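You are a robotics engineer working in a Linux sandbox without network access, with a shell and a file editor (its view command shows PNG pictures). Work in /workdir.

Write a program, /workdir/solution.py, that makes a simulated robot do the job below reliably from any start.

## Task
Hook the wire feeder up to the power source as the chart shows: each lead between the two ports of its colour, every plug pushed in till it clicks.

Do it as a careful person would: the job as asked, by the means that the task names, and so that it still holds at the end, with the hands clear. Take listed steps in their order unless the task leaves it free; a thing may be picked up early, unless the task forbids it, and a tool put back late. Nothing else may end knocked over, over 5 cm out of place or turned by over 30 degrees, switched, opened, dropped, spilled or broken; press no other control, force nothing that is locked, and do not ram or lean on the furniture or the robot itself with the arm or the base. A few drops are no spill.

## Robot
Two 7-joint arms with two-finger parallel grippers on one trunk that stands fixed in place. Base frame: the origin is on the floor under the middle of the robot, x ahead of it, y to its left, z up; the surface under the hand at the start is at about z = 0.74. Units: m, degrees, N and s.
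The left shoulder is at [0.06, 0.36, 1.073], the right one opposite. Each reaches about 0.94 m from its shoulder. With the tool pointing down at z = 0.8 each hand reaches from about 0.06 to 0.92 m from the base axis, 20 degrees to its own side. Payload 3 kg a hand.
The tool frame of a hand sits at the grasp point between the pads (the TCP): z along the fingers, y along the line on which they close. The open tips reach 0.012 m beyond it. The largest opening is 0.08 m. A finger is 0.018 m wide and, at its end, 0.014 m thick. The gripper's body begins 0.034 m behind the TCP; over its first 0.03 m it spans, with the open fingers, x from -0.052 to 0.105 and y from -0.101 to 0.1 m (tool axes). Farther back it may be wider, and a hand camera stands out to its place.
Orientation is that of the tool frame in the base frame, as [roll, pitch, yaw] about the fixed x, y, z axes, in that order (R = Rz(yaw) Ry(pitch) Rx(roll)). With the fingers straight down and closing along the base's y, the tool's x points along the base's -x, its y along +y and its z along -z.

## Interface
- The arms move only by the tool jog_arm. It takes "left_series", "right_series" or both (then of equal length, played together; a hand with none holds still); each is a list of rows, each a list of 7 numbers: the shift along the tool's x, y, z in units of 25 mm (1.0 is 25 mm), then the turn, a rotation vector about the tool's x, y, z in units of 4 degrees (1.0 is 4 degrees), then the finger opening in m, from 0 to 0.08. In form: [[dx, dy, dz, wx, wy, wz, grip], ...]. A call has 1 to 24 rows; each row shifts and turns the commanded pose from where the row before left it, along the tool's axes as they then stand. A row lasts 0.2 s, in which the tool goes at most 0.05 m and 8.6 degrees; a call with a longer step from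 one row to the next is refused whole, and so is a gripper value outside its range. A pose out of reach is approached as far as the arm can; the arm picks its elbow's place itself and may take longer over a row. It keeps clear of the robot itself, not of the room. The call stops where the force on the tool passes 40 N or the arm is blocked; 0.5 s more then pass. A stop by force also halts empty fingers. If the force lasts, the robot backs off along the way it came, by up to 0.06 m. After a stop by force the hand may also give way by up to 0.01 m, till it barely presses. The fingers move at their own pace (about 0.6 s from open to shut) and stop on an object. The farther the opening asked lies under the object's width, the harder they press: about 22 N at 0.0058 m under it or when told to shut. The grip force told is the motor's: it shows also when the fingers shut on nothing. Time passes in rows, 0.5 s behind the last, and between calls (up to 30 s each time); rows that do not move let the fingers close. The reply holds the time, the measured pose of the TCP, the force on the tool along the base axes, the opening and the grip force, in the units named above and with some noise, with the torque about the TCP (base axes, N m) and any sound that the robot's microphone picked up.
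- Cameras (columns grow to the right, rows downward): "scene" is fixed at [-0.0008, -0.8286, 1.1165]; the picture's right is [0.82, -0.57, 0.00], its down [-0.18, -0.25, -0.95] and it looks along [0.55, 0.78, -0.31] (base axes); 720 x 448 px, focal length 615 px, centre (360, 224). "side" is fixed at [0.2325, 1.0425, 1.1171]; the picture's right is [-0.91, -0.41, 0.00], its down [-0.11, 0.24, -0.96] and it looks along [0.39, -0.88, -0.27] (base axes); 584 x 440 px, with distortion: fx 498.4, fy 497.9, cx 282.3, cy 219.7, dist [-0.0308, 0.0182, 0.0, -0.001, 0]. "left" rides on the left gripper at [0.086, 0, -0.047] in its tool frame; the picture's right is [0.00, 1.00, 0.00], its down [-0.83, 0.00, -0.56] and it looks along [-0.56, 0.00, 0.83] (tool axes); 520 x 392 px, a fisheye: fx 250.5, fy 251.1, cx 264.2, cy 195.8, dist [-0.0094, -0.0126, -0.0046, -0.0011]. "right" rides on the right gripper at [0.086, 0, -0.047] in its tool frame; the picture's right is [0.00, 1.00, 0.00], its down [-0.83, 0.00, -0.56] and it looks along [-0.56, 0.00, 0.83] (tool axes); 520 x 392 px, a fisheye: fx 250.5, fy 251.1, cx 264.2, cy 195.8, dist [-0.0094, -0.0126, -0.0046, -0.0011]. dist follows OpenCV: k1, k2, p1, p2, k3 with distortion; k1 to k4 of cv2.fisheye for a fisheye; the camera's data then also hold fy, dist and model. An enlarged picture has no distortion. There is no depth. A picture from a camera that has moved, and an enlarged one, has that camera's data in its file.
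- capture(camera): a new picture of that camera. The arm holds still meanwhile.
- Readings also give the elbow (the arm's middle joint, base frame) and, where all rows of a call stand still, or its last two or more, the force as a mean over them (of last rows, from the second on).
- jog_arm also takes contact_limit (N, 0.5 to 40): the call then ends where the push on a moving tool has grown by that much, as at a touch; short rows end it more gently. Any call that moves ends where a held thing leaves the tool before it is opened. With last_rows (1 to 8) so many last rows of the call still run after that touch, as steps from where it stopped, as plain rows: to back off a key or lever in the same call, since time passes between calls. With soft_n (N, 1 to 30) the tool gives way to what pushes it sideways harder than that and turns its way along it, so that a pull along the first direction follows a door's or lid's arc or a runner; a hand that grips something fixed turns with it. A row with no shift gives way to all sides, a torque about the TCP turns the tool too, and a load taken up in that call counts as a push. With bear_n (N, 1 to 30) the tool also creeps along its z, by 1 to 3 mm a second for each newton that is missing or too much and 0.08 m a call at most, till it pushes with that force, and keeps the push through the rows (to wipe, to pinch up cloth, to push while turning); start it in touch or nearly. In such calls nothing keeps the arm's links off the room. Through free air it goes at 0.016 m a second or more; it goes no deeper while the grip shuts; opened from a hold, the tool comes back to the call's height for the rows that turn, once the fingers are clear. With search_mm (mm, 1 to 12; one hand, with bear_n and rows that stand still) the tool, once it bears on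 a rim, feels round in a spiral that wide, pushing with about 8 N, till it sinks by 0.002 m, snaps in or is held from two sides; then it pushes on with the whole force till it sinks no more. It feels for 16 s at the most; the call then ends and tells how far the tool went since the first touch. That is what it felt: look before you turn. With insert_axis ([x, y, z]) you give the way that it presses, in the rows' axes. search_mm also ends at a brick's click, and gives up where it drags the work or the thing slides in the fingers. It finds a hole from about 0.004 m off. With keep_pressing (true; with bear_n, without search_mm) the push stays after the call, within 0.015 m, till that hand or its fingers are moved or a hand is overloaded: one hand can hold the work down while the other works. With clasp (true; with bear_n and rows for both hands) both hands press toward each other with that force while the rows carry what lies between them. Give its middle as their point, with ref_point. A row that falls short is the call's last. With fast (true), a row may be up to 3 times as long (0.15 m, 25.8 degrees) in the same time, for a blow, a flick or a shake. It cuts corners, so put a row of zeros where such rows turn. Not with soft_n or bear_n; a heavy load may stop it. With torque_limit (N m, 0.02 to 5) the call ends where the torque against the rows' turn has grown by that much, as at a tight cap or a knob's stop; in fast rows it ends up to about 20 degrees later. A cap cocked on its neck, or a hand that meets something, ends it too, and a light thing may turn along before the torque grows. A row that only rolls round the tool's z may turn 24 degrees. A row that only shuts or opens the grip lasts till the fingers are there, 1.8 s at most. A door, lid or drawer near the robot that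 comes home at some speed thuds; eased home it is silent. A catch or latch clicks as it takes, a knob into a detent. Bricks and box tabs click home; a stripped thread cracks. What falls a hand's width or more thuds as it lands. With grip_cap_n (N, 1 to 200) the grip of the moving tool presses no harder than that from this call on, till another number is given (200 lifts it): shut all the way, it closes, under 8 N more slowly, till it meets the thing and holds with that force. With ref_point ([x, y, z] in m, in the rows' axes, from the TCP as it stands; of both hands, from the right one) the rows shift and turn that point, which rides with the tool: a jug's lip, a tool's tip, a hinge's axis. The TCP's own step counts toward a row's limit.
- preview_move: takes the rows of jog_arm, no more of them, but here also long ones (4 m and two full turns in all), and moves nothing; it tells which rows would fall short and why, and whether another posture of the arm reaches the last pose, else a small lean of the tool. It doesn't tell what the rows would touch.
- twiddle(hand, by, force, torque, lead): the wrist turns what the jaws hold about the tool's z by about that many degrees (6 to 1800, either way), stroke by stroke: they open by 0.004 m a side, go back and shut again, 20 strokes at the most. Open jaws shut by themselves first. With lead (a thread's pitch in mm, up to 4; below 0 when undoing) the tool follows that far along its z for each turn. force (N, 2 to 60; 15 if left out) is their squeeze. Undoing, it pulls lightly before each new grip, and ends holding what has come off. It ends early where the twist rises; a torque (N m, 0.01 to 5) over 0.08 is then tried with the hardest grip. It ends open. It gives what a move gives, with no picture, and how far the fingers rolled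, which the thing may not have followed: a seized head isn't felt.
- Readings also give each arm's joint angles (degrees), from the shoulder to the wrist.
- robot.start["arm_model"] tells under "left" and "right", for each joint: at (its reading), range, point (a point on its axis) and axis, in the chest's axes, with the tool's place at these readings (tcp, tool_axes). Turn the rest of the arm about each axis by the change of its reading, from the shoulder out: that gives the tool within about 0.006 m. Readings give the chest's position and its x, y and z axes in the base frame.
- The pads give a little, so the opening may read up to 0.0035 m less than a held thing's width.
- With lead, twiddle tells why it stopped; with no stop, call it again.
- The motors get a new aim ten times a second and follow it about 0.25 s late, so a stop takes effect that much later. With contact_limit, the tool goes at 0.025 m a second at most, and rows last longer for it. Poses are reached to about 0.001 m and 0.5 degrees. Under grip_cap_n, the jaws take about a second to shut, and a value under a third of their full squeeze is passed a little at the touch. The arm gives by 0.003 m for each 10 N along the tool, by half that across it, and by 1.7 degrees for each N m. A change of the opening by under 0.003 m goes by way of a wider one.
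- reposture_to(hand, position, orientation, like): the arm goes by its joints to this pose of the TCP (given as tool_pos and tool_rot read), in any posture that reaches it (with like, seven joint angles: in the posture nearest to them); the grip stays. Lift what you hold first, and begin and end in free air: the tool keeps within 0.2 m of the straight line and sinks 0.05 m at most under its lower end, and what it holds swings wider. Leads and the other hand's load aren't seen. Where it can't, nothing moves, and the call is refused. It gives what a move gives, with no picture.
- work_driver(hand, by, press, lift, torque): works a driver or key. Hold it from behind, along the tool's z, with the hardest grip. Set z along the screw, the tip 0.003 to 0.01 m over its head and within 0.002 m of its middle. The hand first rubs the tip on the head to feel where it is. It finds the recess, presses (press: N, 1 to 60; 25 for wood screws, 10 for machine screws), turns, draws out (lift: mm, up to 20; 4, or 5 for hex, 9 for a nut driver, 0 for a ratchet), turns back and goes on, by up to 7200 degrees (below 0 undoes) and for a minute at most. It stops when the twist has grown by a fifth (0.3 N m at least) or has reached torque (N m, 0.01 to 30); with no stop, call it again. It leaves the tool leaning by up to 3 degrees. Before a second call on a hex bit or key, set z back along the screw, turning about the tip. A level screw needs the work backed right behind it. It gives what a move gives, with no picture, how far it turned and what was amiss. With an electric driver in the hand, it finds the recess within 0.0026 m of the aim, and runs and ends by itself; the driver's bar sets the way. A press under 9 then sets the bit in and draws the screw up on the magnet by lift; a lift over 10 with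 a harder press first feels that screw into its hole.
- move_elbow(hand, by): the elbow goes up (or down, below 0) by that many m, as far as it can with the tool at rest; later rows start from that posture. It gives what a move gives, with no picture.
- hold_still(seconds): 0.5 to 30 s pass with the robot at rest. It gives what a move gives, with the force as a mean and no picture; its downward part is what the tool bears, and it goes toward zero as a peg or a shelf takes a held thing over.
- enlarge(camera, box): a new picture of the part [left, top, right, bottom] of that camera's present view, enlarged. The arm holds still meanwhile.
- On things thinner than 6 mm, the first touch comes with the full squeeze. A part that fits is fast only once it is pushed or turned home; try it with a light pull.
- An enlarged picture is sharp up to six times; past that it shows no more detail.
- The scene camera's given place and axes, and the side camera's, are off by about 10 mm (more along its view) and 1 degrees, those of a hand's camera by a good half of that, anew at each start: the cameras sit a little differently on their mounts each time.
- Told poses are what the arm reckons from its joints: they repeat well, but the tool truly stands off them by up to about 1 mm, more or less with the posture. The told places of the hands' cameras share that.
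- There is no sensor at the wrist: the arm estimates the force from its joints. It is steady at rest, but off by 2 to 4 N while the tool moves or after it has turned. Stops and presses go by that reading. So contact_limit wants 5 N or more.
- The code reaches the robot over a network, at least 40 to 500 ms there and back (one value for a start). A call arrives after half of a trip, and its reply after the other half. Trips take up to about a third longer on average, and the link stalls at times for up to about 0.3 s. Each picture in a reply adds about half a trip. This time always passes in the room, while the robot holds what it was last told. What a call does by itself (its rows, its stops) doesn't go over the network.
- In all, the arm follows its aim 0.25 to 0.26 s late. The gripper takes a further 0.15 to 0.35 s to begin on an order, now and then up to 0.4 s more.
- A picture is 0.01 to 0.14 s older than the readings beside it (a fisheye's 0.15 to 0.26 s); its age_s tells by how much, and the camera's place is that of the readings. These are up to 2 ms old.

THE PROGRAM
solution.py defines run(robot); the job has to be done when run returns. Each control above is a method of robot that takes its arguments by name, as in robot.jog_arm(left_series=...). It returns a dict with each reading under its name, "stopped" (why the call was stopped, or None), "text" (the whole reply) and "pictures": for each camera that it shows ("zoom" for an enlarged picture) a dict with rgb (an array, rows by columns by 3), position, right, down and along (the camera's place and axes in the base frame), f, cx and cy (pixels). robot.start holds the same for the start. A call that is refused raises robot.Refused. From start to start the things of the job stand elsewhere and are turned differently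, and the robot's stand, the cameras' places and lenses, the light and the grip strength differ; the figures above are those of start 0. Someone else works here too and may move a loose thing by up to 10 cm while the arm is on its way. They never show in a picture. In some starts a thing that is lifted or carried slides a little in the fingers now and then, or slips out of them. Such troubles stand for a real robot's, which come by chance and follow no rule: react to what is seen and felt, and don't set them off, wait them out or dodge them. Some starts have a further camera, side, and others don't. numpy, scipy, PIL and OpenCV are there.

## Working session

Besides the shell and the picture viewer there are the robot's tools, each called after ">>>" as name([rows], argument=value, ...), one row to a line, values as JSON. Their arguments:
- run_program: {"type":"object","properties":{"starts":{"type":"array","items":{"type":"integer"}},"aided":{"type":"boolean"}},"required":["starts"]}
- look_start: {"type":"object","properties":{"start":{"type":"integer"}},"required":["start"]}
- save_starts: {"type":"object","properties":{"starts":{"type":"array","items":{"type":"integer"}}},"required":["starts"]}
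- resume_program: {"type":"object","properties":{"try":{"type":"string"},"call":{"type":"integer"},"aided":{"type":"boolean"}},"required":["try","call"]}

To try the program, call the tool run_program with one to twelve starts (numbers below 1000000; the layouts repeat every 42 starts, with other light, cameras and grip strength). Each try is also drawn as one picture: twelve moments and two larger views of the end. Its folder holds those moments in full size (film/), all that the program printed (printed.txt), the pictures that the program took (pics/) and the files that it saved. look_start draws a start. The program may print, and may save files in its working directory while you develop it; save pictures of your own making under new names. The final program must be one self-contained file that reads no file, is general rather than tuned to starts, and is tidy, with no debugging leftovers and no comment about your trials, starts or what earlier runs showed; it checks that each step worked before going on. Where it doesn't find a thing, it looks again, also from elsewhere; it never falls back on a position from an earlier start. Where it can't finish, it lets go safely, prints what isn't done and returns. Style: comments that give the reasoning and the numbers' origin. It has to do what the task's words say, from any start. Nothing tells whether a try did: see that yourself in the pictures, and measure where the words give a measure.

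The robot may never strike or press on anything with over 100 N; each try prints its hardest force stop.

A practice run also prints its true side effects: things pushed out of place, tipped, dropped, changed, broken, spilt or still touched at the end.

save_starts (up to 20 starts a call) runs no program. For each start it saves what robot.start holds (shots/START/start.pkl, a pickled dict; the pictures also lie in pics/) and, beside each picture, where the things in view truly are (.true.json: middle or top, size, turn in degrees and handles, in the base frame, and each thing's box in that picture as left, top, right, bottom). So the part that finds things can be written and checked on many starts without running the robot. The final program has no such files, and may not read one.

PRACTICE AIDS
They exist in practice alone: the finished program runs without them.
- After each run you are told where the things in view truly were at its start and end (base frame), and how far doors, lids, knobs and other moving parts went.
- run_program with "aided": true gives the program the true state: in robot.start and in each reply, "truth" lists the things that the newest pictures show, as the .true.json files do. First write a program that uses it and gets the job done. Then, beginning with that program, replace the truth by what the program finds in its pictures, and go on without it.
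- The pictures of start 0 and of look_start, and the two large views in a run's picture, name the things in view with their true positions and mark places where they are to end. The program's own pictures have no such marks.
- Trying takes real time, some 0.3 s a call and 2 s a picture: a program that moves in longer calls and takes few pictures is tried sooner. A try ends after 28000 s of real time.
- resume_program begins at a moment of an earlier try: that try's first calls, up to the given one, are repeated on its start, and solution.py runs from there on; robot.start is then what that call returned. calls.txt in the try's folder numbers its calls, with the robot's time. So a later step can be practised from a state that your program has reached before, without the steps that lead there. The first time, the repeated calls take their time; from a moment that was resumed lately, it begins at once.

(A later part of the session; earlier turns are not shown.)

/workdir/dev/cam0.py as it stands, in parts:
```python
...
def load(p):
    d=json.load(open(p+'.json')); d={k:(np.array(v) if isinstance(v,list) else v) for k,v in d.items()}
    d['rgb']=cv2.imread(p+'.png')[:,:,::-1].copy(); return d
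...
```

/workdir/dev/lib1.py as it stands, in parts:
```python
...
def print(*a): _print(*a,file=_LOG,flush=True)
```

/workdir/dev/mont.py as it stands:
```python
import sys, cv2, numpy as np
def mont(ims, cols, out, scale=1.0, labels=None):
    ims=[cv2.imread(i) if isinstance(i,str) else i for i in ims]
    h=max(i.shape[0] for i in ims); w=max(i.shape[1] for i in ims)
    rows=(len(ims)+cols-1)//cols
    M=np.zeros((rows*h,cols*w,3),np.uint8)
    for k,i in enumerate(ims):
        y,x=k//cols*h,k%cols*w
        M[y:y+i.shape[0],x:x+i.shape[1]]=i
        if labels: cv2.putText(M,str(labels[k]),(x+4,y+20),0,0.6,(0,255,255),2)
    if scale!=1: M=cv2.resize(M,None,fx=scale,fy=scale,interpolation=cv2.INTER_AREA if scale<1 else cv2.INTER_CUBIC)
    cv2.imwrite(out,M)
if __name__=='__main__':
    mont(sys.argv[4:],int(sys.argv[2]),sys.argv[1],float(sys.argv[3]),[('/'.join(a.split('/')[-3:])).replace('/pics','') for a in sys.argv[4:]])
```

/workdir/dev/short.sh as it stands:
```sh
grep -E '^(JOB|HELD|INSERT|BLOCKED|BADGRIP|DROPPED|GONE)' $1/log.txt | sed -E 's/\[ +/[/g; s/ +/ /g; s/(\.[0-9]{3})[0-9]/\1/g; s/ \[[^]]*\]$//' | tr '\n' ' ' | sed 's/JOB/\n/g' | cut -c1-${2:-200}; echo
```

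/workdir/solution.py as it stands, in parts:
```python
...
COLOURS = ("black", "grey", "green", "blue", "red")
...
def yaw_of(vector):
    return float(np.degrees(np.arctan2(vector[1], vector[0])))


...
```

View /workdir/start0/pics/000_scene.png

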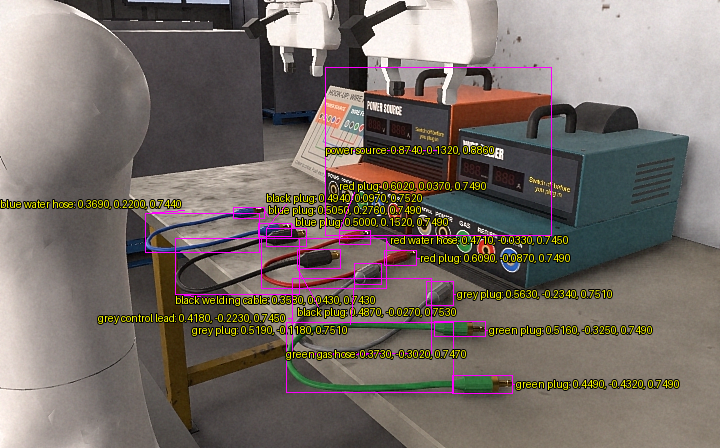

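```bash
cd /workdir/dev; python layouts.py >/dev/null; for s in 0 1 2 3 4 5 6 7; do echo "== $s $(cat ../runs/008_start$s/printed.txt)"; bash short.sh ../runs/008_start$s 130; done
```

```text
== 0 done 7

 26 black 1 right [0.487 -0.027 0.753] -3 2 HELD [-0.3 0.1 0.1] 0 4 22.4 INSERT False -0.6/12 
 47 black 1 right [0.563 -0.091 0.765] 6 -6 HELD [1. -0.4 0.4] 0 -12 21.5 INSERT False -1.9/18 
 68 black 0 left [0.502 0.103 0.753] 42 0 HELD [0.1 -0.4 1. ] 0 0 21.7 INSERT True 3.9/1 5.8/4 8.3/3 11.5/4 13.2/10 14.3/14 18.2/1
 95 grey 0 left [0.518 -0.126 0.751] 12 0 HELD [-0.6 -0.1 0.5] 0 -2 22.6 INSERT True 2.4/4 5.0/5 6.5/11 9.4/10 11.2/15 
 119 grey 1 right [0.562 -0.185 0.751] -72 0 HELD [0.3 0.2 0.5] 0 0 21.5 INSERT True 3.3/4 5.9/5 7.4/10 9.9/9 12.0/13 12.2/21 
 144 red 1 right [0.629 -0.078 0.75 ] -35 0 BLOCKED BADGRIP 0.0 
 158 red 1 right [0.629 -0.078 0.75 ] -35 0 BLOCKED BADGRIP 0.0 
 172 red 0 left [0.617 0.036 0.75 ] -54 0 BLOCKED BADGRIP 0.0 
 186 red 0 left [0.617 0.036 0.75 ] -54 0 BLOCKED BADGRIP 0.0 
 200 black 1 right [0.556 -0.087 0.753] -50 0 HELD [-0.2 -1. 0.1] -1 0 21.7 INSERT True 1.9/2 5.3/3 8.0/4 10.5/3 12.1/7 13.5/13 17
 227 green 0 right [0.516 -0.325 0.749] -38 0 HELD [-0.3 -1. 0.6] 0 0 21.8 INSERT True 1.5/3 4.9/3 7.6/3 10.0/6 11.3/12 14.7/10 16
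 254 green 1 right [0.472 -0.234 0.749] -90 0 HELD [0.8 -1. -0.1] 0 0 21.8 INSERT True 3.3/1 5.3/5 8.5/4 10.0/8 11.7/13 15.1/9 15.
 280 blue 1 right [0.5 0.153 0.75 ] -2 0 BLOCKED HELD [-0.3 -1.5 0.4] 0 0 22.1 INSERT True 3.4/1 5.3/5 8.6/4 11.0/7 12.6/12 15.8/1
 307 blue 0 left [0.494 0.146 0.751] 93 6 BLOCKED HELD [1.1 0.3 -1.3] 4 13 21.9 INSERT False -1.1/10 -0.9/19 
 330 blue 0 left [0.559 0.074 0.754] 39 6 BLOCKED HELD [0. 0.7 0.5] 6 13 21.6 INSERT False -1.2/8 -1.1/15 
 353 red 1 right [0.629 -0.078 0.75 ] -37 0 BLOCKED BADGRIP 0.0 
 367 red 1 right [0.629 -0.078 0.75 ] -37 0 BLOCKED BADGRIP 0.0 

== 1 done 5

 26 black 1 right [0.402 -0.014 0.752] 0 0 HELD [-0. 0.6 -0.1] 0 0 38.8 INSERT False 0.5/9 0.5/20 
 48 black 1 right [0.44 -0.207 0.753] -14 3 BLOCKED BADGRIP 0.0 
 62 black 0 left [0.409 0.104 0.753] 56 0 HELD [-0.4 0.5 0.8] 0 0 38.4 INSERT True 2.1/2 5.5/3 7.1/6 11.4/3 12.8/7 14.2/11 18.0/9 
 89 grey 0 left [0.414 -0.13 0.751] -11 0 HELD [-0.5 -1.1 0.6] 0 0 38.4 INSERT True 1.9/1 5.0/3 6.5/9 9.1/9 11.7/11 11.8/20 
 114 grey 1 right [0.382 -0.261 0.751] -50 0 HELD [-0.8 -0.2 0.4] 0 0 39.1 INSERT True -1.0/0 1.9/1 3.1/-1 3.5/-1 4.6/-1 8.2/-3 8.
 144 red 1 right [0.433 -0.151 0.75 ] -42 0 BLOCKED BADGRIP 0.0 
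 158 red 1 right [0.433 -0.153 0.75 ] -41 0 BLOCKED BADGRIP 0.0 
 172 red 0 right [0.393 -0.041 0.752] 45 -7 HELD [-0.4 0.1 0.7] 6 -14 39.0 INSERT False -0.1/11 0.1/19 
 194 red 0 right [0.45 -0.153 0.758] -123 27 BLOCKED BADGRIP 0.0 
 210 black 1 right [0.418 -0.145 0.753] -42 0 BLOCKED BADGRIP 0.004 
 224 black 1 right [0.431 -0.123 0.753] -26 0 BLOCKED BADGRIP 0.0 
 238 green 0 right [0.546 -0.442 0.749] -10 0 BLOCKED BADGRIP 0.0 
 252 green 0 right [0.546 -0.442 0.749] -10 0 BLOCKED BADGRIP 0.0 
 266 green 1 right [0.523 -0.564 0.749] -10 0 HELD [-0.1 -0.4 -0.5] 0 0 39.3 INSERT True 4.4/4 6.9/6 9.9/6 11.0/10 13.6/11 15.8/14
 292 blue 1 right [0.375 0.176 0.749] -33 0 BLOCKED HELD [0.4 2.9 -0.7] 0 1 38.7 INSERT True 1.7/6 5.2/4 9.4/5 11.5/6 12.9/11 15.7
 321 blue 0 right [0.366 0.085 0.758] 104 3 HELD [7.4 -0.4 1.8] 6 5 39.3 INSERT False 0.3/10 0.4/18 
 343 blue 0 right [0.391 -0.024 0.753] 46 4 BLOCKED HELD [-0.9 -0.6 1.6] 5 8 38.5 INSERT False -0.2/5 -0.1/13 

== 2 done 7

 26 black 1 right [0.564 -0.061 0.752] -10 0 HELD [0.4 0.7 -0.1] 0 -3 35.3 INSERT False 0.2/9 0.3/22 
 48 black 1 right [0.585 -0.162 0.753] -8 0 HELD [-0.8 1.2 0.6] 1 0 35.2 INSERT True 3.2/2 5.8/6 8.9/3 11.5/5 12.7/8 15.7/9 18.2/1
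 75 black 0 left [0.583 0.063 0.753] 29 0 HELD [0.8 0.6 1. ] 0 0 35.2 INSERT True 3.9/1 5.9/4 9.0/2 11.6/5 13.2/9 15.4/9 17.9/12 1
 102 grey 0 left [0.506 -0.175 0.751] 15 0 HELD [0.3 0.8 0.3] 0 0 34.9 INSERT True 2.9/5 5.2/5 7.1/11 10.8/11 11.5/15 
 126 grey 1 right [0.541 -0.244 0.751] -77 0 HELD [0.2 -0.2 -0.4] 0 0 34.9 INSERT True 2.7/5 5.5/7 7.3/11 10.3/2 11.4/13 11.7/24 
 151 red 1 right [0.578 -0.115 0.75 ] 2 0 BLOCKED BADGRIP 0.0 
 165 red 1 right [0.572 -0.161 0.75 ] -16 0 HELD [0.5 0.9 0.2] 0 0 35.1 INSERT True 2.1/1 5.4/3 7.5/3 11.0/2 13.1/6 14.3/11 17.5/1
 192 red 0 right [0.582 0.018 0.75 ] 32 0 HELD [-0.7 1. 0.3] 1 0 35.0 INSERT False -0.3/10 -0.3/17 
 214 red 0 right [0.584 0.073 0.75 ] 71 0 HELD [0.5 1.6 0.5] -15 -1 34.9 INSERT False 0.2/8 0.3/17 
 236 green 0 right [0.551 -0.401 0.749] 7 0 HELD [0.3 1.3 0.9] 0 0 34.9 INSERT False -0.1/7 -0.1/15 
 259 green 1 right [0.54 -0.287 0.749] -58 0 HELD [0.3 -0.4 0.4] 0 0 34.9 INSERT True 2.5/3 5.7/5 8.6/4 10.7/7 11.9/11 15.5/10 16.
 285 green 0 left [0.567 0.074 0.75 ] 61 3 BLOCKED BADGRIP 0.0 
 299 blue 1 right [0.595 0.222 0.749] 14 0 BADGRIP 0.006 
 312 blue 1 right [0.595 0.222 0.749] 14 0 BADGRIP 0.007 
 325 blue 0 left [0.566 0.343 0.749] 14 0 HELD [0.4 0.7 -0.4] 0 0 35.3 INSERT True 1.8/3 4.6/3 7.7/3 11.0/3 12.5/8 14.2/14 17.0/12
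 352 red 0 right [0.589 0.074 0.749] 63 0 BADGRIP 0.0 
 365 red 0 right [0.589 0.074 0.749] 63 0 BADGRIP 0.0 

== 3 done 5

 26 black 0 left [0.449 0.211 0.752] 7 0 HELD [0.3 2. -0.5] 0 0 34.1 INSERT True 2.3/2 5.7/2 8.5/3 11.3/3 13.1/9 13.9/13 18.1/13 1
 53 black 1 right [0.465 0.079 0.753] -20 0 BLOCKED HELD [-0.3 1.7 0.8] 0 0 33.6 INSERT True 3.1/0 5.2/3 8.7/2 10.9/4 12.3/8 15.8/
 81 grey 0 left [0.556 -0.144 0.751] 4 0 HELD [-0. 0.6 -0.7] 0 0 33.8 INSERT True 0.8/5 3.6/5 5.9/7 7.5/13 10.6/10 11.7/16 
 106 grey 1 right [0.581 -0.215 0.751] -56 0 BLOCKED BADGRIP 0.0 
 120 grey 1 right [0.581 -0.215 0.751] -56 0 BLOCKED BADGRIP 0.0 
 134 red 1 right [0.551 -0.068 0.75 ] 1 0 BLOCKED BADGRIP 0.0 
 148 red 1 right [0.554 -0.065 0.75 ] 2 0 BLOCKED BADGRIP 0.0 
 162 red 0 left [0.55 0.055 0.75 ] -3 0 HELD [-0.3 2. 0.9] 1 0 34.3 INSERT False 0.5/14 
 183 red 0 left [0.467 0.169 0.753] 51 13 BLOCKED HELD [0.7 1.4 0.2] -3 26 34.2 INSERT False -1.6/17 
 205 green 0 right [0.575 -0.307 0.749] -79 0 BLOCKED BADGRIP 0.0 
 219 green 0 right [0.575 -0.307 0.749] -79 0 BLOCKED BADGRIP 0.0 
 233 green 1 right [0.528 -0.372 0.749] -69 0 HELD [0.3 0. -0.2] -1 0 33.8 INSERT True 2.9/0 5.1/2 8.9/3 10.2/7 11.8/11 15.7/8 15.
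 259 grey 1 right [0.579 -0.2 0.751] -57 0 BLOCKED BADGRIP 0.0 
 273 grey 1 right [0.579 -0.2 0.751] -57 0 BLOCKED BADGRIP 0.0 
 287 blue 1 right [0.436 0.138 0.75 ] -13 0 HELD [-0.9 -0.2 0.3] 0 0 34.0 INSERT True 3.1/2 4.8/3 8.3/3 10.4/4 12.4/12 15.4/9 16.6
 313 blue 0 left [0.452 0.135 0.75 ] 85 1 HELD [-0. 2.4 0.3] 0 3 33.4 INSERT False -0.1/3 -0.0/11 0.1/20 
 336 blue 0 left [0.504 0.082 0.752] 52 9 BLOCKED HELD [0.7 2.4 0.3] 2 19 34.0 INSERT False -0.8/9 -0.6/18 

== 4 done 0

 26 black 0 left [0.56 0.064 0.752] -24 0 HELD [1. 1. -0.3] 0 0 35.9 INSERT False 1.0/7 1.0/18 
 48 black 0 left [0.564 0.181 0.753] 3 0 HELD [0. 0.7 0.7] 0 0 36.6 INSERT False 0.5/7 0.5/17 
 70 black 1 right [0.501 -0.077 0.753] -54 0 HELD [0.3 0.4 1.1] 0 -3 36.1 INSERT False 1.0/11 1.1/22 
 92 black 1 right [0.552 -0.169 0.756] -42 9 BLOCKED HELD [1.3 0.1 0.1] -4 18 36.2 INSERT False -1.4/11 
 114 grey 0 left [0.501 -0.182 0.751] 18 0 HELD [-0.4 2.1 0.7] 0 -1 35.8 INSERT True 1.9/1 4.1/3 6.9/5 8.0/10 10.9/10 12.7/12 12.8
 140 grey 1 right [0.553 -0.24 0.752] -74 4 HELD [0.4 -0.1 -0.3] -1 8 35.7 INSERT False -0.3/11 
 161 grey 1 right [0.561 -0.116 0.759] -49 0 HELD [0.6 -0.5 0.8] 0 0 35.8 INSERT True 3.0/2 6.1/5 7.3/9 9.7/10 12.7/11 12.7/23 
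 186 red 1 right [0.625 -0.103 0.75 ] 9 0 HELD [1. -0.8 1.3] 0 9 36.2 INSERT False -2.6/21 
 207 grey 0 left [0.663 0.121 0.787] 13 5 GONE 
 214 red 0 right [0.615 -0.048 0.75 ] 34 0 BLOCKED BADGRIP 0.0 
 228 red 0 right [0.615 -0.048 0.75 ] 34 0 BLOCKED BADGRIP 0.0 
 242 red 1 right [0.571 -0.255 0.75 ] -13 0 HELD [0.2 -0.8 0.2] 0 -1 36.1 INSERT False -1.4/15 
 263 black 1 right [0.562 -0.163 0.753] -25 0 HELD [0.4 -1.2 1.2] 0 0 36.6 INSERT False -4.3/20 
 284 black 1 right [0.562 -0.169 0.752] -17 0 HELD [1. -0.5 -0.4] -1 0 36.2 INSERT False -4.0/18 
 305 black 0 left [0.568 0.135 0.753] 54 0 HELD [-0.4 0.6 0. ] 0 0 35.8 INSERT False 0.2/13 
 326 black 0 left [0.568 0.184 0.753] 29 0 HELD [-0.1 1.1 0.8] 1 0 36.0 INSERT False 0.7/12 
 347 green 0 right [0.691 -0.386 0.749] -11 0 BLOCKED BADGRIP 0.0 

== 5 done 6

 26 black 0 left [0.473 0.161 0.752] 5 0 HELD [-0.6 0.6 0.1] 0 0 36.0 INSERT True 1.9/5 5.9/4 9.0/4 11.2/4 12.7/10 15.9/10 17.7/14
 52 black 1 right [0.489 0.027 0.753] -19 0 HELD [-0.7 0.4 0.7] 0 0 36.2 INSERT True 3.7/3 5.8/4 9.0/5 11.1/6 12.8/12 16.2/11 17.0
 78 grey 0 right [0.556 -0.201 0.751] -31 0 HELD [0.3 0.3 0.6] 0 0 36.1 INSERT True 3.5/2 6.2/5 7.5/10 10.8/10 11.9/16 
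 102 grey 1 right [0.493 -0.248 0.751] -81 0 HELD [0.4 1.1 -0.1] 0 0 36.1 INSERT False 3.5/3 4.8/8 5.4/15 6.1/22 
 126 grey 1 right [0.566 -0.097 0.754] -32 9 BLOCKED HELD [1. -0.6 3.2] -1 10 36.2 INSERT False -0.6/12 
 148 red 1 right [0.548 -0.148 0.749] -9 0 BLOCKED HELD [0.5 1.1 -0.5] 0 0 36.0 INSERT False 0.0/9 0.2/19 
 171 red 1 right [0.543 -0.252 0.75 ] -14 0 HELD [0.3 -0.1 -0. ] 0 0 36.0 INSERT True 3.2/1 5.6/3 8.7/3 11.4/5 12.8/11 16.0/11 17.
 197 red 0 right [0.551 0.002 0.75 ] 16 0 HELD [0.4 1.1 0.4] 0 0 36.1 INSERT False -0.1/8 -0.1/21 
 219 red 0 right [0.635 -0.139 0.751] -119 0 BLOCKED BADGRIP 0.0 
 233 green 0 right [0.536 -0.4 0.749] -27 0 HELD [0.4 0.6 -0. ] -1 0 35.9 INSERT True 3.3/2 5.7/4 9.0/4 10.7/7 12.3/13 16.4/11 16.
 260 green 1 right [0.476 -0.291 0.749] -85 0 HELD [-0. 1. -0.1] 0 0 35.9 INSERT True 3.6/1 5.7/2 8.9/3 10.6/9 13.6/9 15.5/12 15.6
 286 grey 1 right [0.562 -0.096 0.752] -35 2 BLOCKED HELD [-0.2 -0. -0.2] -1 7 36.6 INSERT False -0.6/4 -0.4/14 
 309 grey 1 right [0.571 -0.11 0.761] -8 27 BLOCKED HELD [5.3 0.5 2.8] -14 44 36.3 INSERT False -6.1/4 -5.7/2 -5.1/7 -4.2/2 -3.6/4
 341 blue 1 right [0.539 0.107 0.75 ] -2 0 BLOCKED BADGRIP 0.0 
 355 blue 1 right [0.547 0.096 0.75 ] -10 0 BLOCKED BADGRIP 0.0 
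 369 blue 0 left [0.542 0.231 0.75 ] -2 0 HELD [-1.1 0.8 1.2] -1 0 36.1 INSERT False -1.1/0 -1.0/10 -1.1/17 
 392 blue 0 left [0.543 0.059 0.75 ] -18 0 BLOCKED BADGRIP 0.005 

== 6 done 2

 26 black 1 right [0.623 -0.056 0.752] 13 0 HELD [0.2 -0.1 0.4] 0 0 21.6 INSERT True 3.5/1 6.0/4 8.9/5 11.4/5 12.7/11 16.1/11 17.8
 53 black 0 left [0.602 0.059 0.753] 60 0 HELD [0.2 -0.2 0.8] 1 -1 22.5 INSERT False 4.6/2 5.8/5 8.3/6 11.0/7 11.3/14 12.4/20 14.2
 80 black 0 left [0.601 0.055 0.753] 55 0 HELD [0.7 -0.1 -0.4] 0 0 22.6 INSERT False 4.6/2 6.4/5 8.2/6 11.7/7 12.1/13 12.9/20 14.0
 107 grey 0 right [0.624 -0.289 0.751] -2 0 HELD [-1.2 0.6 -0.1] 0 0 21.9 INSERT False -1.2/0 -1.2/0 0.0/0 0.0/0 0.6/0 0.6/1 1.4/1
 138 grey 1 right [0.614 -0.348 0.751] -50 0 BLOCKED BADGRIP 0.0 
 152 grey 1 right [0.614 -0.348 0.751] -50 0 HELD [0.4 0.3 0.4] 0 0 21.8 INSERT True 2.6/3 5.5/5 7.1/10 9.8/10 11.9/13 12.0/23 
 177 grey 0 left [0.586 0.006 0.752] 39 1 BLOCKED HELD [1.4 0.3 1.4] 1 1 22.2 INSERT False 0.8/8 1.0/15 
 200 red 1 right [0.621 -0.246 0.75 ] -10 0 HELD [-0.4 -0.5 1.1] 0 3 22.3 INSERT False 0.3/12 
 221 red 0 right [0.666 -0.161 0.75 ] 25 0 BLOCKED HELD [0.5 -2.3 0.1] -1 0 22.0 INSERT True 3.0/0 4.9/2 8.0/3 10.6/3 12.3/9 14.0/
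 249 red 1 right [0.615 -0.367 0.75 ] -13 0 BLOCKED BADGRIP 0.007 
 263 black 0 left [0.592 -0.125 0.753] 52 0 BLOCKED HELD [-0.8 0.6 0.7] -1 0 22.1 INSERT False -1.4/12 
 285 black 0 left [0.594 0.057 0.753] 74 0 HELD [0. 0.3 0.8] 0 -3 22.5 INSERT False 2.3/0 3.9/5 4.0/12 4.5/21 5.2/24 
 310 green 0 right [0.653 -0.468 0.749] -19 0 HELD [-0.6 -0.3 -0. ] 0 0 21.7 INSERT True 1.2/1 4.6/3 6.8/3 9.2/4 11.2/10 13.6/11 1
 336 green 1 right [0.594 -0.431 0.749] -76 0 HELD [0.4 -0.1 -0.6] 0 0 21.9 INSERT True 2.2/1 4.5/3 8.3/3 10.0/7 11.4/12 14.6/10 1
 362 grey 0 left [0.63 -0.059 0.751] 37 0 HELD [0.5 1.9 -0.1] -1 0 21.9 INSERT False -0.1/9 0.3/16 
 384 grey 0 left [0.627 0.019 0.751] 47 0 BADGRIP 0.0 
 397 black 1 right [0.711 -0.251 0.783] -2 -1 DROPPED 0.0 

== 7 done 6

 26 black 0 left [0.599 -0.052 0.752] -6 0 HELD [-0.8 0.3 0.4] 0 0 41.1 INSERT True 3.0/2 5.4/4 8.5/4 11.1/4 12.6/9 15.0/11 17.9/1
 53 black 1 right [0.578 -0.168 0.753] -42 0 HELD [-0.3 1. 0.5] -1 0 40.7 INSERT True 3.6/3 6.1/5 9.3/4 11.5/5 13.4/12 16.7/10 17.
 79 grey 0 right [0.609 -0.286 0.751] 2 0 HELD [0.1 0.2 0.8] 0 0 41.4 INSERT True 3.6/4 6.1/7 7.3/12 11.1/8 11.6/16 
 103 grey 1 right [0.611 -0.345 0.751] -74 0 HELD [-0.4 0.7 0.1] 0 0 40.9 INSERT True 2.7/4 5.5/5 7.1/11 10.1/10 11.6/15 
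 127 red 1 right [0.612 -0.226 0.75 ] -17 0 BLOCKED BADGRIP 0.0 
 141 red 1 right [0.604 -0.239 0.749] -31 0 BLOCKED HELD [-0.1 0.6 -0.2] 0 1 41.1 INSERT True 3.0/0 5.4/2 8.1/1 11.0/2 13.0/8 15.2
 169 red 0 right [0.653 -0.092 0.75 ] 14 0 HELD [1.1 0.9 0.4] 0 0 40.6 INSERT False 0.8/5 0.9/17 
 191 red 0 right [0.716 -0.18 0.769] 128 48 BLOCKED BADGRIP 0.0 
 206 green 0 right [0.751 -0.476 0.749] 18 0 BLOCKED BADGRIP 0.0 
 220 green 0 right [0.751 -0.476 0.749] 18 0 BLOCKED BADGRIP 0.0 
 234 green 1 right [0.789 -0.594 0.749] 18 0 HELD [0.2 0.9 0.1] 1 0 41.1 INSERT False 0.5/8 0.6/19 
 256 green 1 right [0.746 -0.451 0.749] 3 0 BLOCKED BADGRIP 0.0 
 270 blue 1 right [0.611 0.118 0.749] 19 0 HELD [0.8 -0.8 -0.9] 0 0 40.9 INSERT True 3.3/2 5.9/4 8.9/5 11.5/5 13.3/11 15.8/12 18.4
 297 blue 0 right [0.538 -0.019 0.75 ] 85 1 BLOCKED HELD [0. -1.2 0.6] 0 1 40.7 INSERT False 0.2/9 0.3/17 
 320 blue 0 right [0.606 -0.076 0.751] 47 5 BLOCKED HELD [0.9 1.6 -0.1] 3 8 40.6 INSERT False -0.3/9 -0.1/17 
 343 red 0 right [0.717 -0.179 0.769] 135 48 BLOCKED BADGRIP 0.0 
 358 red 0 right [0.717 -0.179 0.769] 135 48 BLOCKED BADGRIP 0.0 
```

View /tmp/a.png

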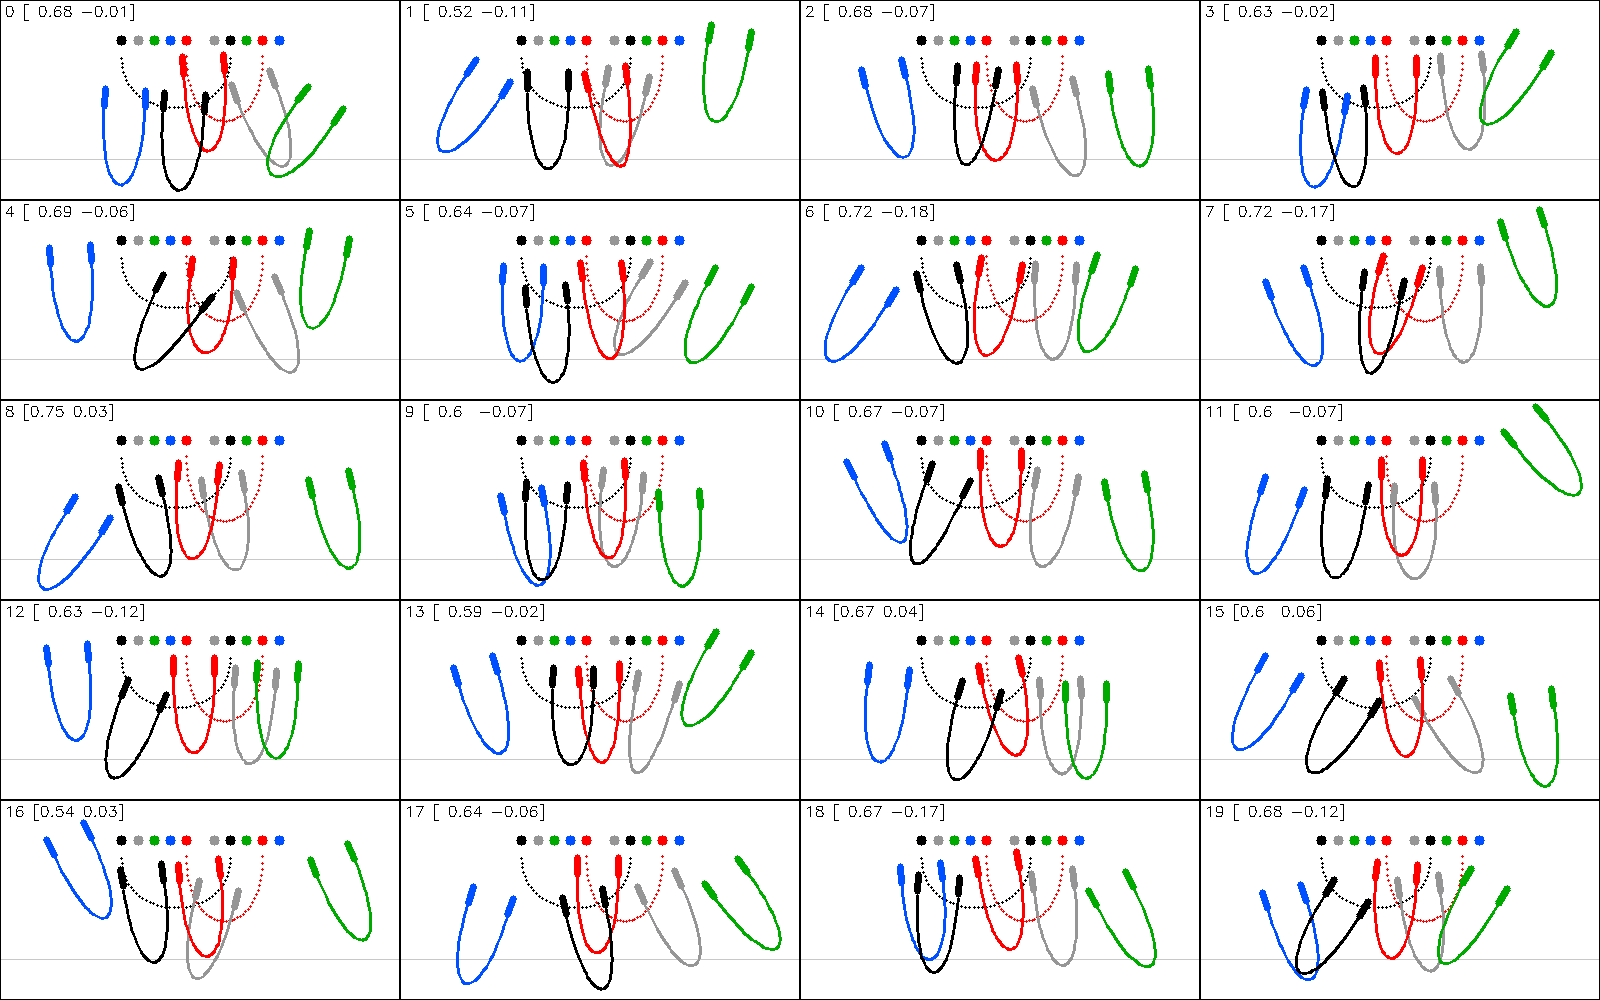

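```bash
cd /workdir; grep -l search_mm runs/*/solution.py; ls -la /tmp/surveys.pkl; awk '/^HELD/{c++} c==3' runs/008_start0/log.txt | head -18 | cut -c1-170; echo; awk '/^HELD/{c++} c==2' runs/008_start6/log.txt | head -14 | cut -c1-170; grep -h '^ !' runs/008_start*/log.txt | sed -E 's/^ ! [0-9]+ //; s/[-0-9.]+/#/g' | sort | uniq -c | sort -rn | cut -c1-330 | head -20; grep -h -A2 '^ ?' runs/008_start*/log.txt | head -8 | cut -c1-400
python - <<'E'
import pickle
s=pickle.load(open('/workdir/shots/0/start.pkl','rb'))
print([k for k in s])
for h in('left','right'): print(h,[(j['at'],j['range']) for j in s['arm_model'][h]['joints']] if 'joints' in s['arm_model'][h] else s['arm_model'][h])
E
```

```text
runs/004_start0/solution.py
-rw-r--r-- 1 agent agent 966653 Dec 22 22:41 /tmp/surveys.pkl
HELD [ 0.1 -0.4  1. ] 0 0 21.7
   . 80 111.3 l [0.6271, 0.22, 0.7853] [-179.9, 5.0, -177.7] F [-0.8, 0.4, -0.6] gap 0.0241 22.4
   . 82 112.3 l [0.634, 0.2199, 0.7857] [-179.9, 5.1, -177.6] F [-1.4, 0.7, -0.4] gap 0.0241 21.6
   . 83 113.1 l [0.6359, 0.2205, 0.7859] [-179.9, 5.1, -177.7] F [-4.6, 0.2, 1.8] gap 0.0241 21.3
   . 84 113.9 l [0.6384, 0.2203, 0.7856] [-179.9, 5.0, -177.6] F [-4.3, 0.8, -0.3] gap 0.0241 21.9
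   . 85 114.7 l [0.6416, 0.2204, 0.7859] [-179.9, 5.0, -177.6] F [-4.7, 0.7, -0.4] gap 0.0241 22.1
   . 86 115.5 l [0.6433, 0.2205, 0.7858] [-179.9, 5.0, -177.6] F [-10.4, 2.0, 1.2] gap 0.0241 21.9
   . 87 116.3 l [0.6444, 0.2204, 0.7858] [-180.0, 4.9, -177.6] F [-14.6, 0.9, 2.2] gap 0.0241 22.2
   . 88 117.1 l [0.6483, 0.2205, 0.7858] [-180.0, 4.9, -177.6] F [-12.7, 2.4, 3.7] gap 0.0241 22.2
 ! 88 ['heard: snap']
   . 89 117.8 l [0.6483, 0.2204, 0.7858] [180.0, 4.7, -177.7] F [-20.5, 2.1, 5.7] gap 0.0241 22.3
INSERT True 3.9/1 5.8/4 8.3/3 11.5/4 13.2/10 14.3/14 18.2/12 18.2/20
   . 90 118.6 l [0.6483, 0.2205, 0.7857] [-179.9, 4.8, -177.7] F [-0.8, 0.8, -1.2] gap 0.0241 22.1
   . 91 120.1 l [0.6483, 0.2205, 0.7857] [-179.9, 4.8, -177.7] F [-1.3, -0.2, -0.4] gap 0.034 0.0
   . 92 121.5 l [0.6478, 0.2207, 0.8684] [-179.9, 4.8, -177.7] F [-1.2, 0.3, -1.2] gap 0.034 0.0
   . 93 124.6 l [0.5304, 0.1731, 0.9594] [-179.7, -25.1, 179.9] F [-1.1, 0.5, -0.1] gap 0.0799 0.0
   . 93 124.6 r [0.5296, -0.2066, 0.9601] [180.0, -25.0, 179.9] F [0.9, 0.2, 0.5] gap 0.0796 0.1
SURVEY 95 1 [('blue', array([0.505, 0.276, 0.749]), -3), ('blue', array([0.5  , 0.154, 0.75 ]), -3), ('black', array([ 0.557, -0.087,  0.753]), -50), ('red', array([0.617

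HELD [ 0.2 -0.2  0.8] 1 -1 22.5
   . 65 113.8 l [0.6769, 0.0618, 0.7826] [-179.0, 4.7, -173.6] F [0.3, 2.8, 0.8] gap 0.0241 22.3
   . 67 115.5 l [0.6837, 0.0627, 0.7835] [-179.0, 4.8, -173.5] F [-1.7, 2.3, 2.5] gap 0.0241 22.2
   . 68 116.7 l [0.6849, 0.0628, 0.7828] [-179.1, 4.8, -173.6] F [-4.4, 2.0, 4.8] gap 0.0241 21.9
   . 69 117.8 l [0.6874, 0.0629, 0.7828] [-179.1, 4.7, -173.5] F [-5.8, 1.7, 3.6] gap 0.0241 21.5
   . 70 118.9 l [0.6901, 0.0633, 0.783] [-179.1, 4.7, -173.5] F [-6.8, 1.7, 4.9] gap 0.0241 22.1
   . 71 120.0 l [0.6904, 0.0632, 0.7828] [-179.2, 4.5, -173.4] F [-14.0, 3.2, 6.3] gap 0.0241 22.1
   . 72 121.1 l [0.6915, 0.063, 0.7823] [-179.2, 4.4, -173.5] F [-19.9, 3.6, 7.9] gap 0.0241 21.7
   . 73 122.2 l [0.6933, 0.0636, 0.7813] [-179.3, 4.1, -173.4] F [-24.5, 4.3, 7.5] gap 0.0244 22.3
INSERT False 4.6/2 5.8/5 8.3/6 11.0/7 11.3/14 12.4/20 14.2/24
   . 74 123.4 l [0.6934, 0.0638, 0.7815] [-179.0, 4.2, -173.6] F [-2.0, -0.5, 0.8] gap 0.0241 22.3
   . 75 127.7 l [0.5921, 0.0526, 0.7688] [-179.3, 4.6, -173.9] F [-0.7, 0.2, 2.2] gap 0.0241 22.5
   . 76 129.2 l [0.5922, 0.0525, 0.7685] [-179.3, 4.6, -173.9] F [-1.7, 0.4, 2.8] gap 0.0348 1.5
   . 77 131.0 l [0.5925, 0.0544, 0.8683] [-179.2, 4.8, -173.8] F [0.2, 1.7, -0.9] gap 0.0342 0.0
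     43 ["stopped in row # (right hand): the force on the tool changed by as much as was asked; the commanded pose now lies on the row's line, as far along as the tool got"]
     42 ['heard: snap']
     37 ['stopped in row # (right hand): the force on the tool passed its limit at # N (the readings are from after the stop); the commanded pose is now the measured one']
      8 ["stopped in row # (left hand): the force on the tool changed by as much as was asked; the commanded pose now lies on the row's line, as far along as the tool got"]
      7 ['stopped in row # (left hand): the force on the tool passed its limit at # N (the readings are from after the stop); the commanded pose is now the measured one']
      3 ['heard: thud']
      2 ['stopped in row # (right hand): the held thing left the tool; the commanded pose is now the measured one']
      2 ['heard: pop']
      1 ['right hand out of reach, approached as far as the arm can: row # (row #: the arm is stretched; short by # m and # degrees)']
      1 ['right hand out of reach, approached as far as the arm can: row # (row #: joint #, # at its end (# is at the shoulder); short by # m and # degrees)']
      1 ['heard: snap', 'stopped in row # (right hand): the force on the tool passed its limit at # N (the readings are from after the stop); the commanded pose is now the measured one']
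      1 ['heard: pop, thud']
['stopped', 'text', 'clock', 'left_tool_pos', 'left_tool_rot', 'left_contact_force', 'left_ft_torque', 'left_finger_gap', 'left_grip_force', 'left_joint angles', 'left_elbow', 'right_tool_pos', 'right_tool_rot', 'right_contact_force', 'right_ft_torque', 'right_finger_gap', 'right_grip_force', 'right_joint angles', 'right_elbow', 'chest position', 'chest axes', 'pictures', 'arm_model']
left {'at': [13.23, 2.31, 7.5, 120.69, -0.33, 57.0, 20.9], 'range': [[-164.0, 164.0], [-99.0, 99.0], [-164.0, 164.0], [6.0, 174.0], [-164.0, 164.0], [-33.0, 179.0], [-209.0, 119.0]], 'point': [[0.06, 0.36, 0.0], [0.06, 0.36, 0.0], [0.0724, 0.3571, 0.3157], [0.1495, 0.3279, 0.3125], [0.4925, 0.1974, 0.1727], [0.4925, 0.1974, 0.1727], [0.5748, 0.1659, 0.0657]], 'axis': [[0.0, 0.0, -1.0], [0.2288, 0.9735, 0.0], [-0.0392, 0.0092, -0.9992], [0.3538, 0.9353, -0.0053], [-0.7836, 0.2995, 0.5443], [0.3568, 0.9342, -0.0004], [-0.0002, 0.0005, 1.0]], 'slides': [False, False, False, False, False, False, False], 'tcp': [0.5748, 0.1659, -0.0343], 'tool_axes': [[-1.0, 0.0, -0.0002], [0.0, 1.0, -0.0005], [0.0002, -0.0005, -1.0]]}
right {'at': [5.58, -15.15, 7.8, 139.83, 2.48, 55.22, 11.7], 'range': [[-164.0, 164.0], [-99.0, 99.0], [-164.0, 164.0], [6.0, 174.0], [-164.0, 164.0], [-33.0, 179.0], [-209.0, 119.0]], 'point': [[0.06, -0.36, 0.0], [0.06, -0.36, 0.0], [-0.0222, -0.368, 0.305], [0.0552, -0.3492, 0.3264], [0.4094, -0.2722, 0.175], [0.4094, -0.2722, 0.175], [0.4955, -0.2544, 0.0679]], 'axis': [[0.0, 0.0, 1.0], [-0.0972, 0.9953, 0.0], [-0.2602, -0.0254, 0.9652], [-0.2267, 0.9733, -0.0355], [0.8042, 0.1665, -0.5706], [-0.2027, 0.9792, 0.0001], [-0.0002, 0.0001, -1.0]], 'slides': [False, False, False, False, False, False, False], 'tcp': [0.4955, -0.2544, -0.0321], 'tool_axes':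 [[-1.0, 0.0, 0.0002], [0.0, 1.0, 0.0001], [-0.0002, 0.0001, -1.0]]}
```

```bash
cd /workdir; grep -n -B6 -A4 search_mm runs/004_start0/solution.py | cut -c1-200; grep -n -i -E "spiral|search|felt|first touch" runs/004_start0/printed.txt | cut -c1-420 | head; cat > dev/t_model.py <<'E'
from off import *
S=pickle.load(open('/tmp/surveys.pkl','rb'))
rows=[]
for s in range(8):
  for k in range(11):
    if (s,k+1) not in S: continue
    a,b=S[s,k],S[s,k+1]
    for c in COLOURS:
        if c not in a['leads'] or c not in b['leads']: continue
        (la,sa),(lb,sb)=a['leads'][c],b['leads'][c]
        if min(sa,sb)<SURE: continue
        new=set(b['seated'][c])-set(a['seated'][c])
        if len(new)==1:
            e=new.pop()
            if e: la,lb=la[::-1],lb[::-1]
            rows.append((s,k,c,e,len(a['seated'][c]),la,lb,S[s]['panels']))
pickle.dump(rows,open('/tmp/moves.pkl','wb'))
for s,k,c,e,n,la,lb,pn in rows:
    if n==0: print(s,k,c,e,'chord %.2f -> %.2f'%(np.linalg.norm((lb[1]-la[-2])[:2]),np.linalg.norm((lb[1]-lb[-2])[:2])),'rel',(la[-2]-lb[1])[:2].round(2),'drag',(lb[-2]-la[-2])[:2].round(3),'yaw %d -> %d'%(yaw_of(la[-1]-la[-2]),yaw_of(lb[-1]-lb[-2])))
for n in(0,1): print((np.median([r[6][:,2] for r in rows if r[4]==n],0)*1000-740).round())
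E
cd dev; python t_model.py
```

```text
251-        b.plugs(col,h); print('port',port)
252-        b.cap('scene',[290,150,410,240])
253-        for i in range(8):
254-            b.go(h,touch+0.003*(i+1)*a,R,step=0.003,contact_limit=12)
255-            if b.r['stopped']: break
256-        b.plugs(col,h)
257:        b.grip(h,0,3,bear_n=15,search_mm=4,insert_axis=list(map(float,R.T@a)))
258-        b.plugs(col,h)
259-        b.cap('scene',[290,150,410,240])
260-        b.grip(h,0.034)
261-        b.go(h,b.cmd[h][0]+0.06*UP,step=0.02)
22:23 37.9 l [0.6505, 0.1725, 0.7816] err [-8.9 -3.4 -2.7] [ 0.9  0.4 -0.1] F [-6.9, -1.2, 0.3] gap 0.0177 21.9  ['the left tool went since the first touch: [0.0007, -0.0015, 0.0002]', 'stops so far: 1, the hardest at 40 N']
48:51 76.9 l [0.6537, 0.0228, 0.7838] err [-7.3 -3.1  1.5] [-0.7 -0.   0.2] F [-7.7, -1.1, 0.1] gap 0.0241 22.2  ['the left tool went since the first touch: [0.0, -0.0013, 0.0004]', 'stops so far: 1, the hardest at 40 N']
0 2 black 0 chord 0.33 -> 0.32 rel [-0.09 -0.32] drag [-0.009  0.012] yaw 6 -> -48
0 3 grey 0 chord 0.41 -> 0.37 rel [-0.09 -0.4 ] drag [-0.003  0.045] yaw 24 -> -71
0 10 green 0 chord 0.59 -> 0.40 rel [-0.22 -0.55] drag [0.024 0.195] yaw -30 -> -90
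1 2 black 0 chord 0.34 -> 0.34 rel [-0.06 -0.34] drag [-0.006  0.003] yaw -18 -> -42
2 1 black 1 chord 0.25 -> 0.25 rel [-0.1   0.23] drag [-0.003  0.003] yaw 30 -> 30
2 3 grey 0 chord 0.43 -> 0.38 rel [-0.13 -0.41] drag [0.003 0.051] yaw 18 -> -78
2 6 red 1 chord 0.28 -> 0.30 rel [-0.1   0.27] drag [-0.003  0.015] yaw 0 -> 30
2 10 green 1 chord 0.32 -> 0.31 rel [-0.12  0.29] drag [ 0.003 -0.003] yaw 47 -> 59
3 0 black 0 chord 0.20 -> 0.20 rel [-0.15 -0.13] drag [ 0.006 -0.009] yaw 6 -> -18
3 2 grey 0 chord 0.44 -> 0.38 rel [-0.05 -0.44] drag [0.015 0.054] yaw 6 -> -59
4 4 grey 0 chord 0.44 -> 0.39 rel [-0.12 -0.42] drag [0.003 0.054] yaw 23 -> -78
5 0 black 0 chord 0.19 -> 0.20 rel [-0.14 -0.13] drag [ 0.006 -0.012] yaw 5 -> -18
5 2 grey 0 chord 0.45 -> 0.39 rel [-0.13 -0.43] drag [-0.003  0.06 ] yaw -30 -> -84
5 6 red 1 chord 0.28 -> 0.28 rel [-0.1   0.26] drag [0.003 0.   ] yaw 18 -> 18
5 9 green 0 chord 0.60 -> 0.39 rel [-0.15 -0.58] drag [-0.003  0.219] yaw -23 -> -84
6 0 black 1 chord 0.34 -> 0.34 rel [-0.11  0.32] drag [ 0.006 -0.003] yaw 12 -> 59
6 5 grey 1 chord 0.25 -> 0.25 rel [-0.13  0.21] drag [0.009 0.009] yaw 35 -> 42
7 0 black 0 chord 0.27 -> 0.27 rel [-0.14 -0.24] drag [0.003 0.003] yaw -12 -> -42
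7 2 grey 0 chord 0.44 -> 0.38 rel [-0.11 -0.43] drag [0.006 0.066] yaw 0 -> -78
7 5 red 1 chord 0.26 -> 0.27 rel [-0.07  0.25] drag [0.006 0.015] yaw -18 -> 11
[45. 45. 45. 45. 44. 40. 37. 30. 27. 23. 21. 18. 15. 12. 10.  9.  8.  6.  6.  6.  7.  8.  9. 11. 11. 11. 11. 11. 11. 11. 12. 12. 12.]
[45. 45. 45. 44. 41. 37. 34. 32. 29. 26. 23. 19. 14. 14. 12. 10. 10. 10. 10. 11. 12. 14. 18. 22. 26. 30. 34. 37. 41. 44. 45. 45. 45.]
```

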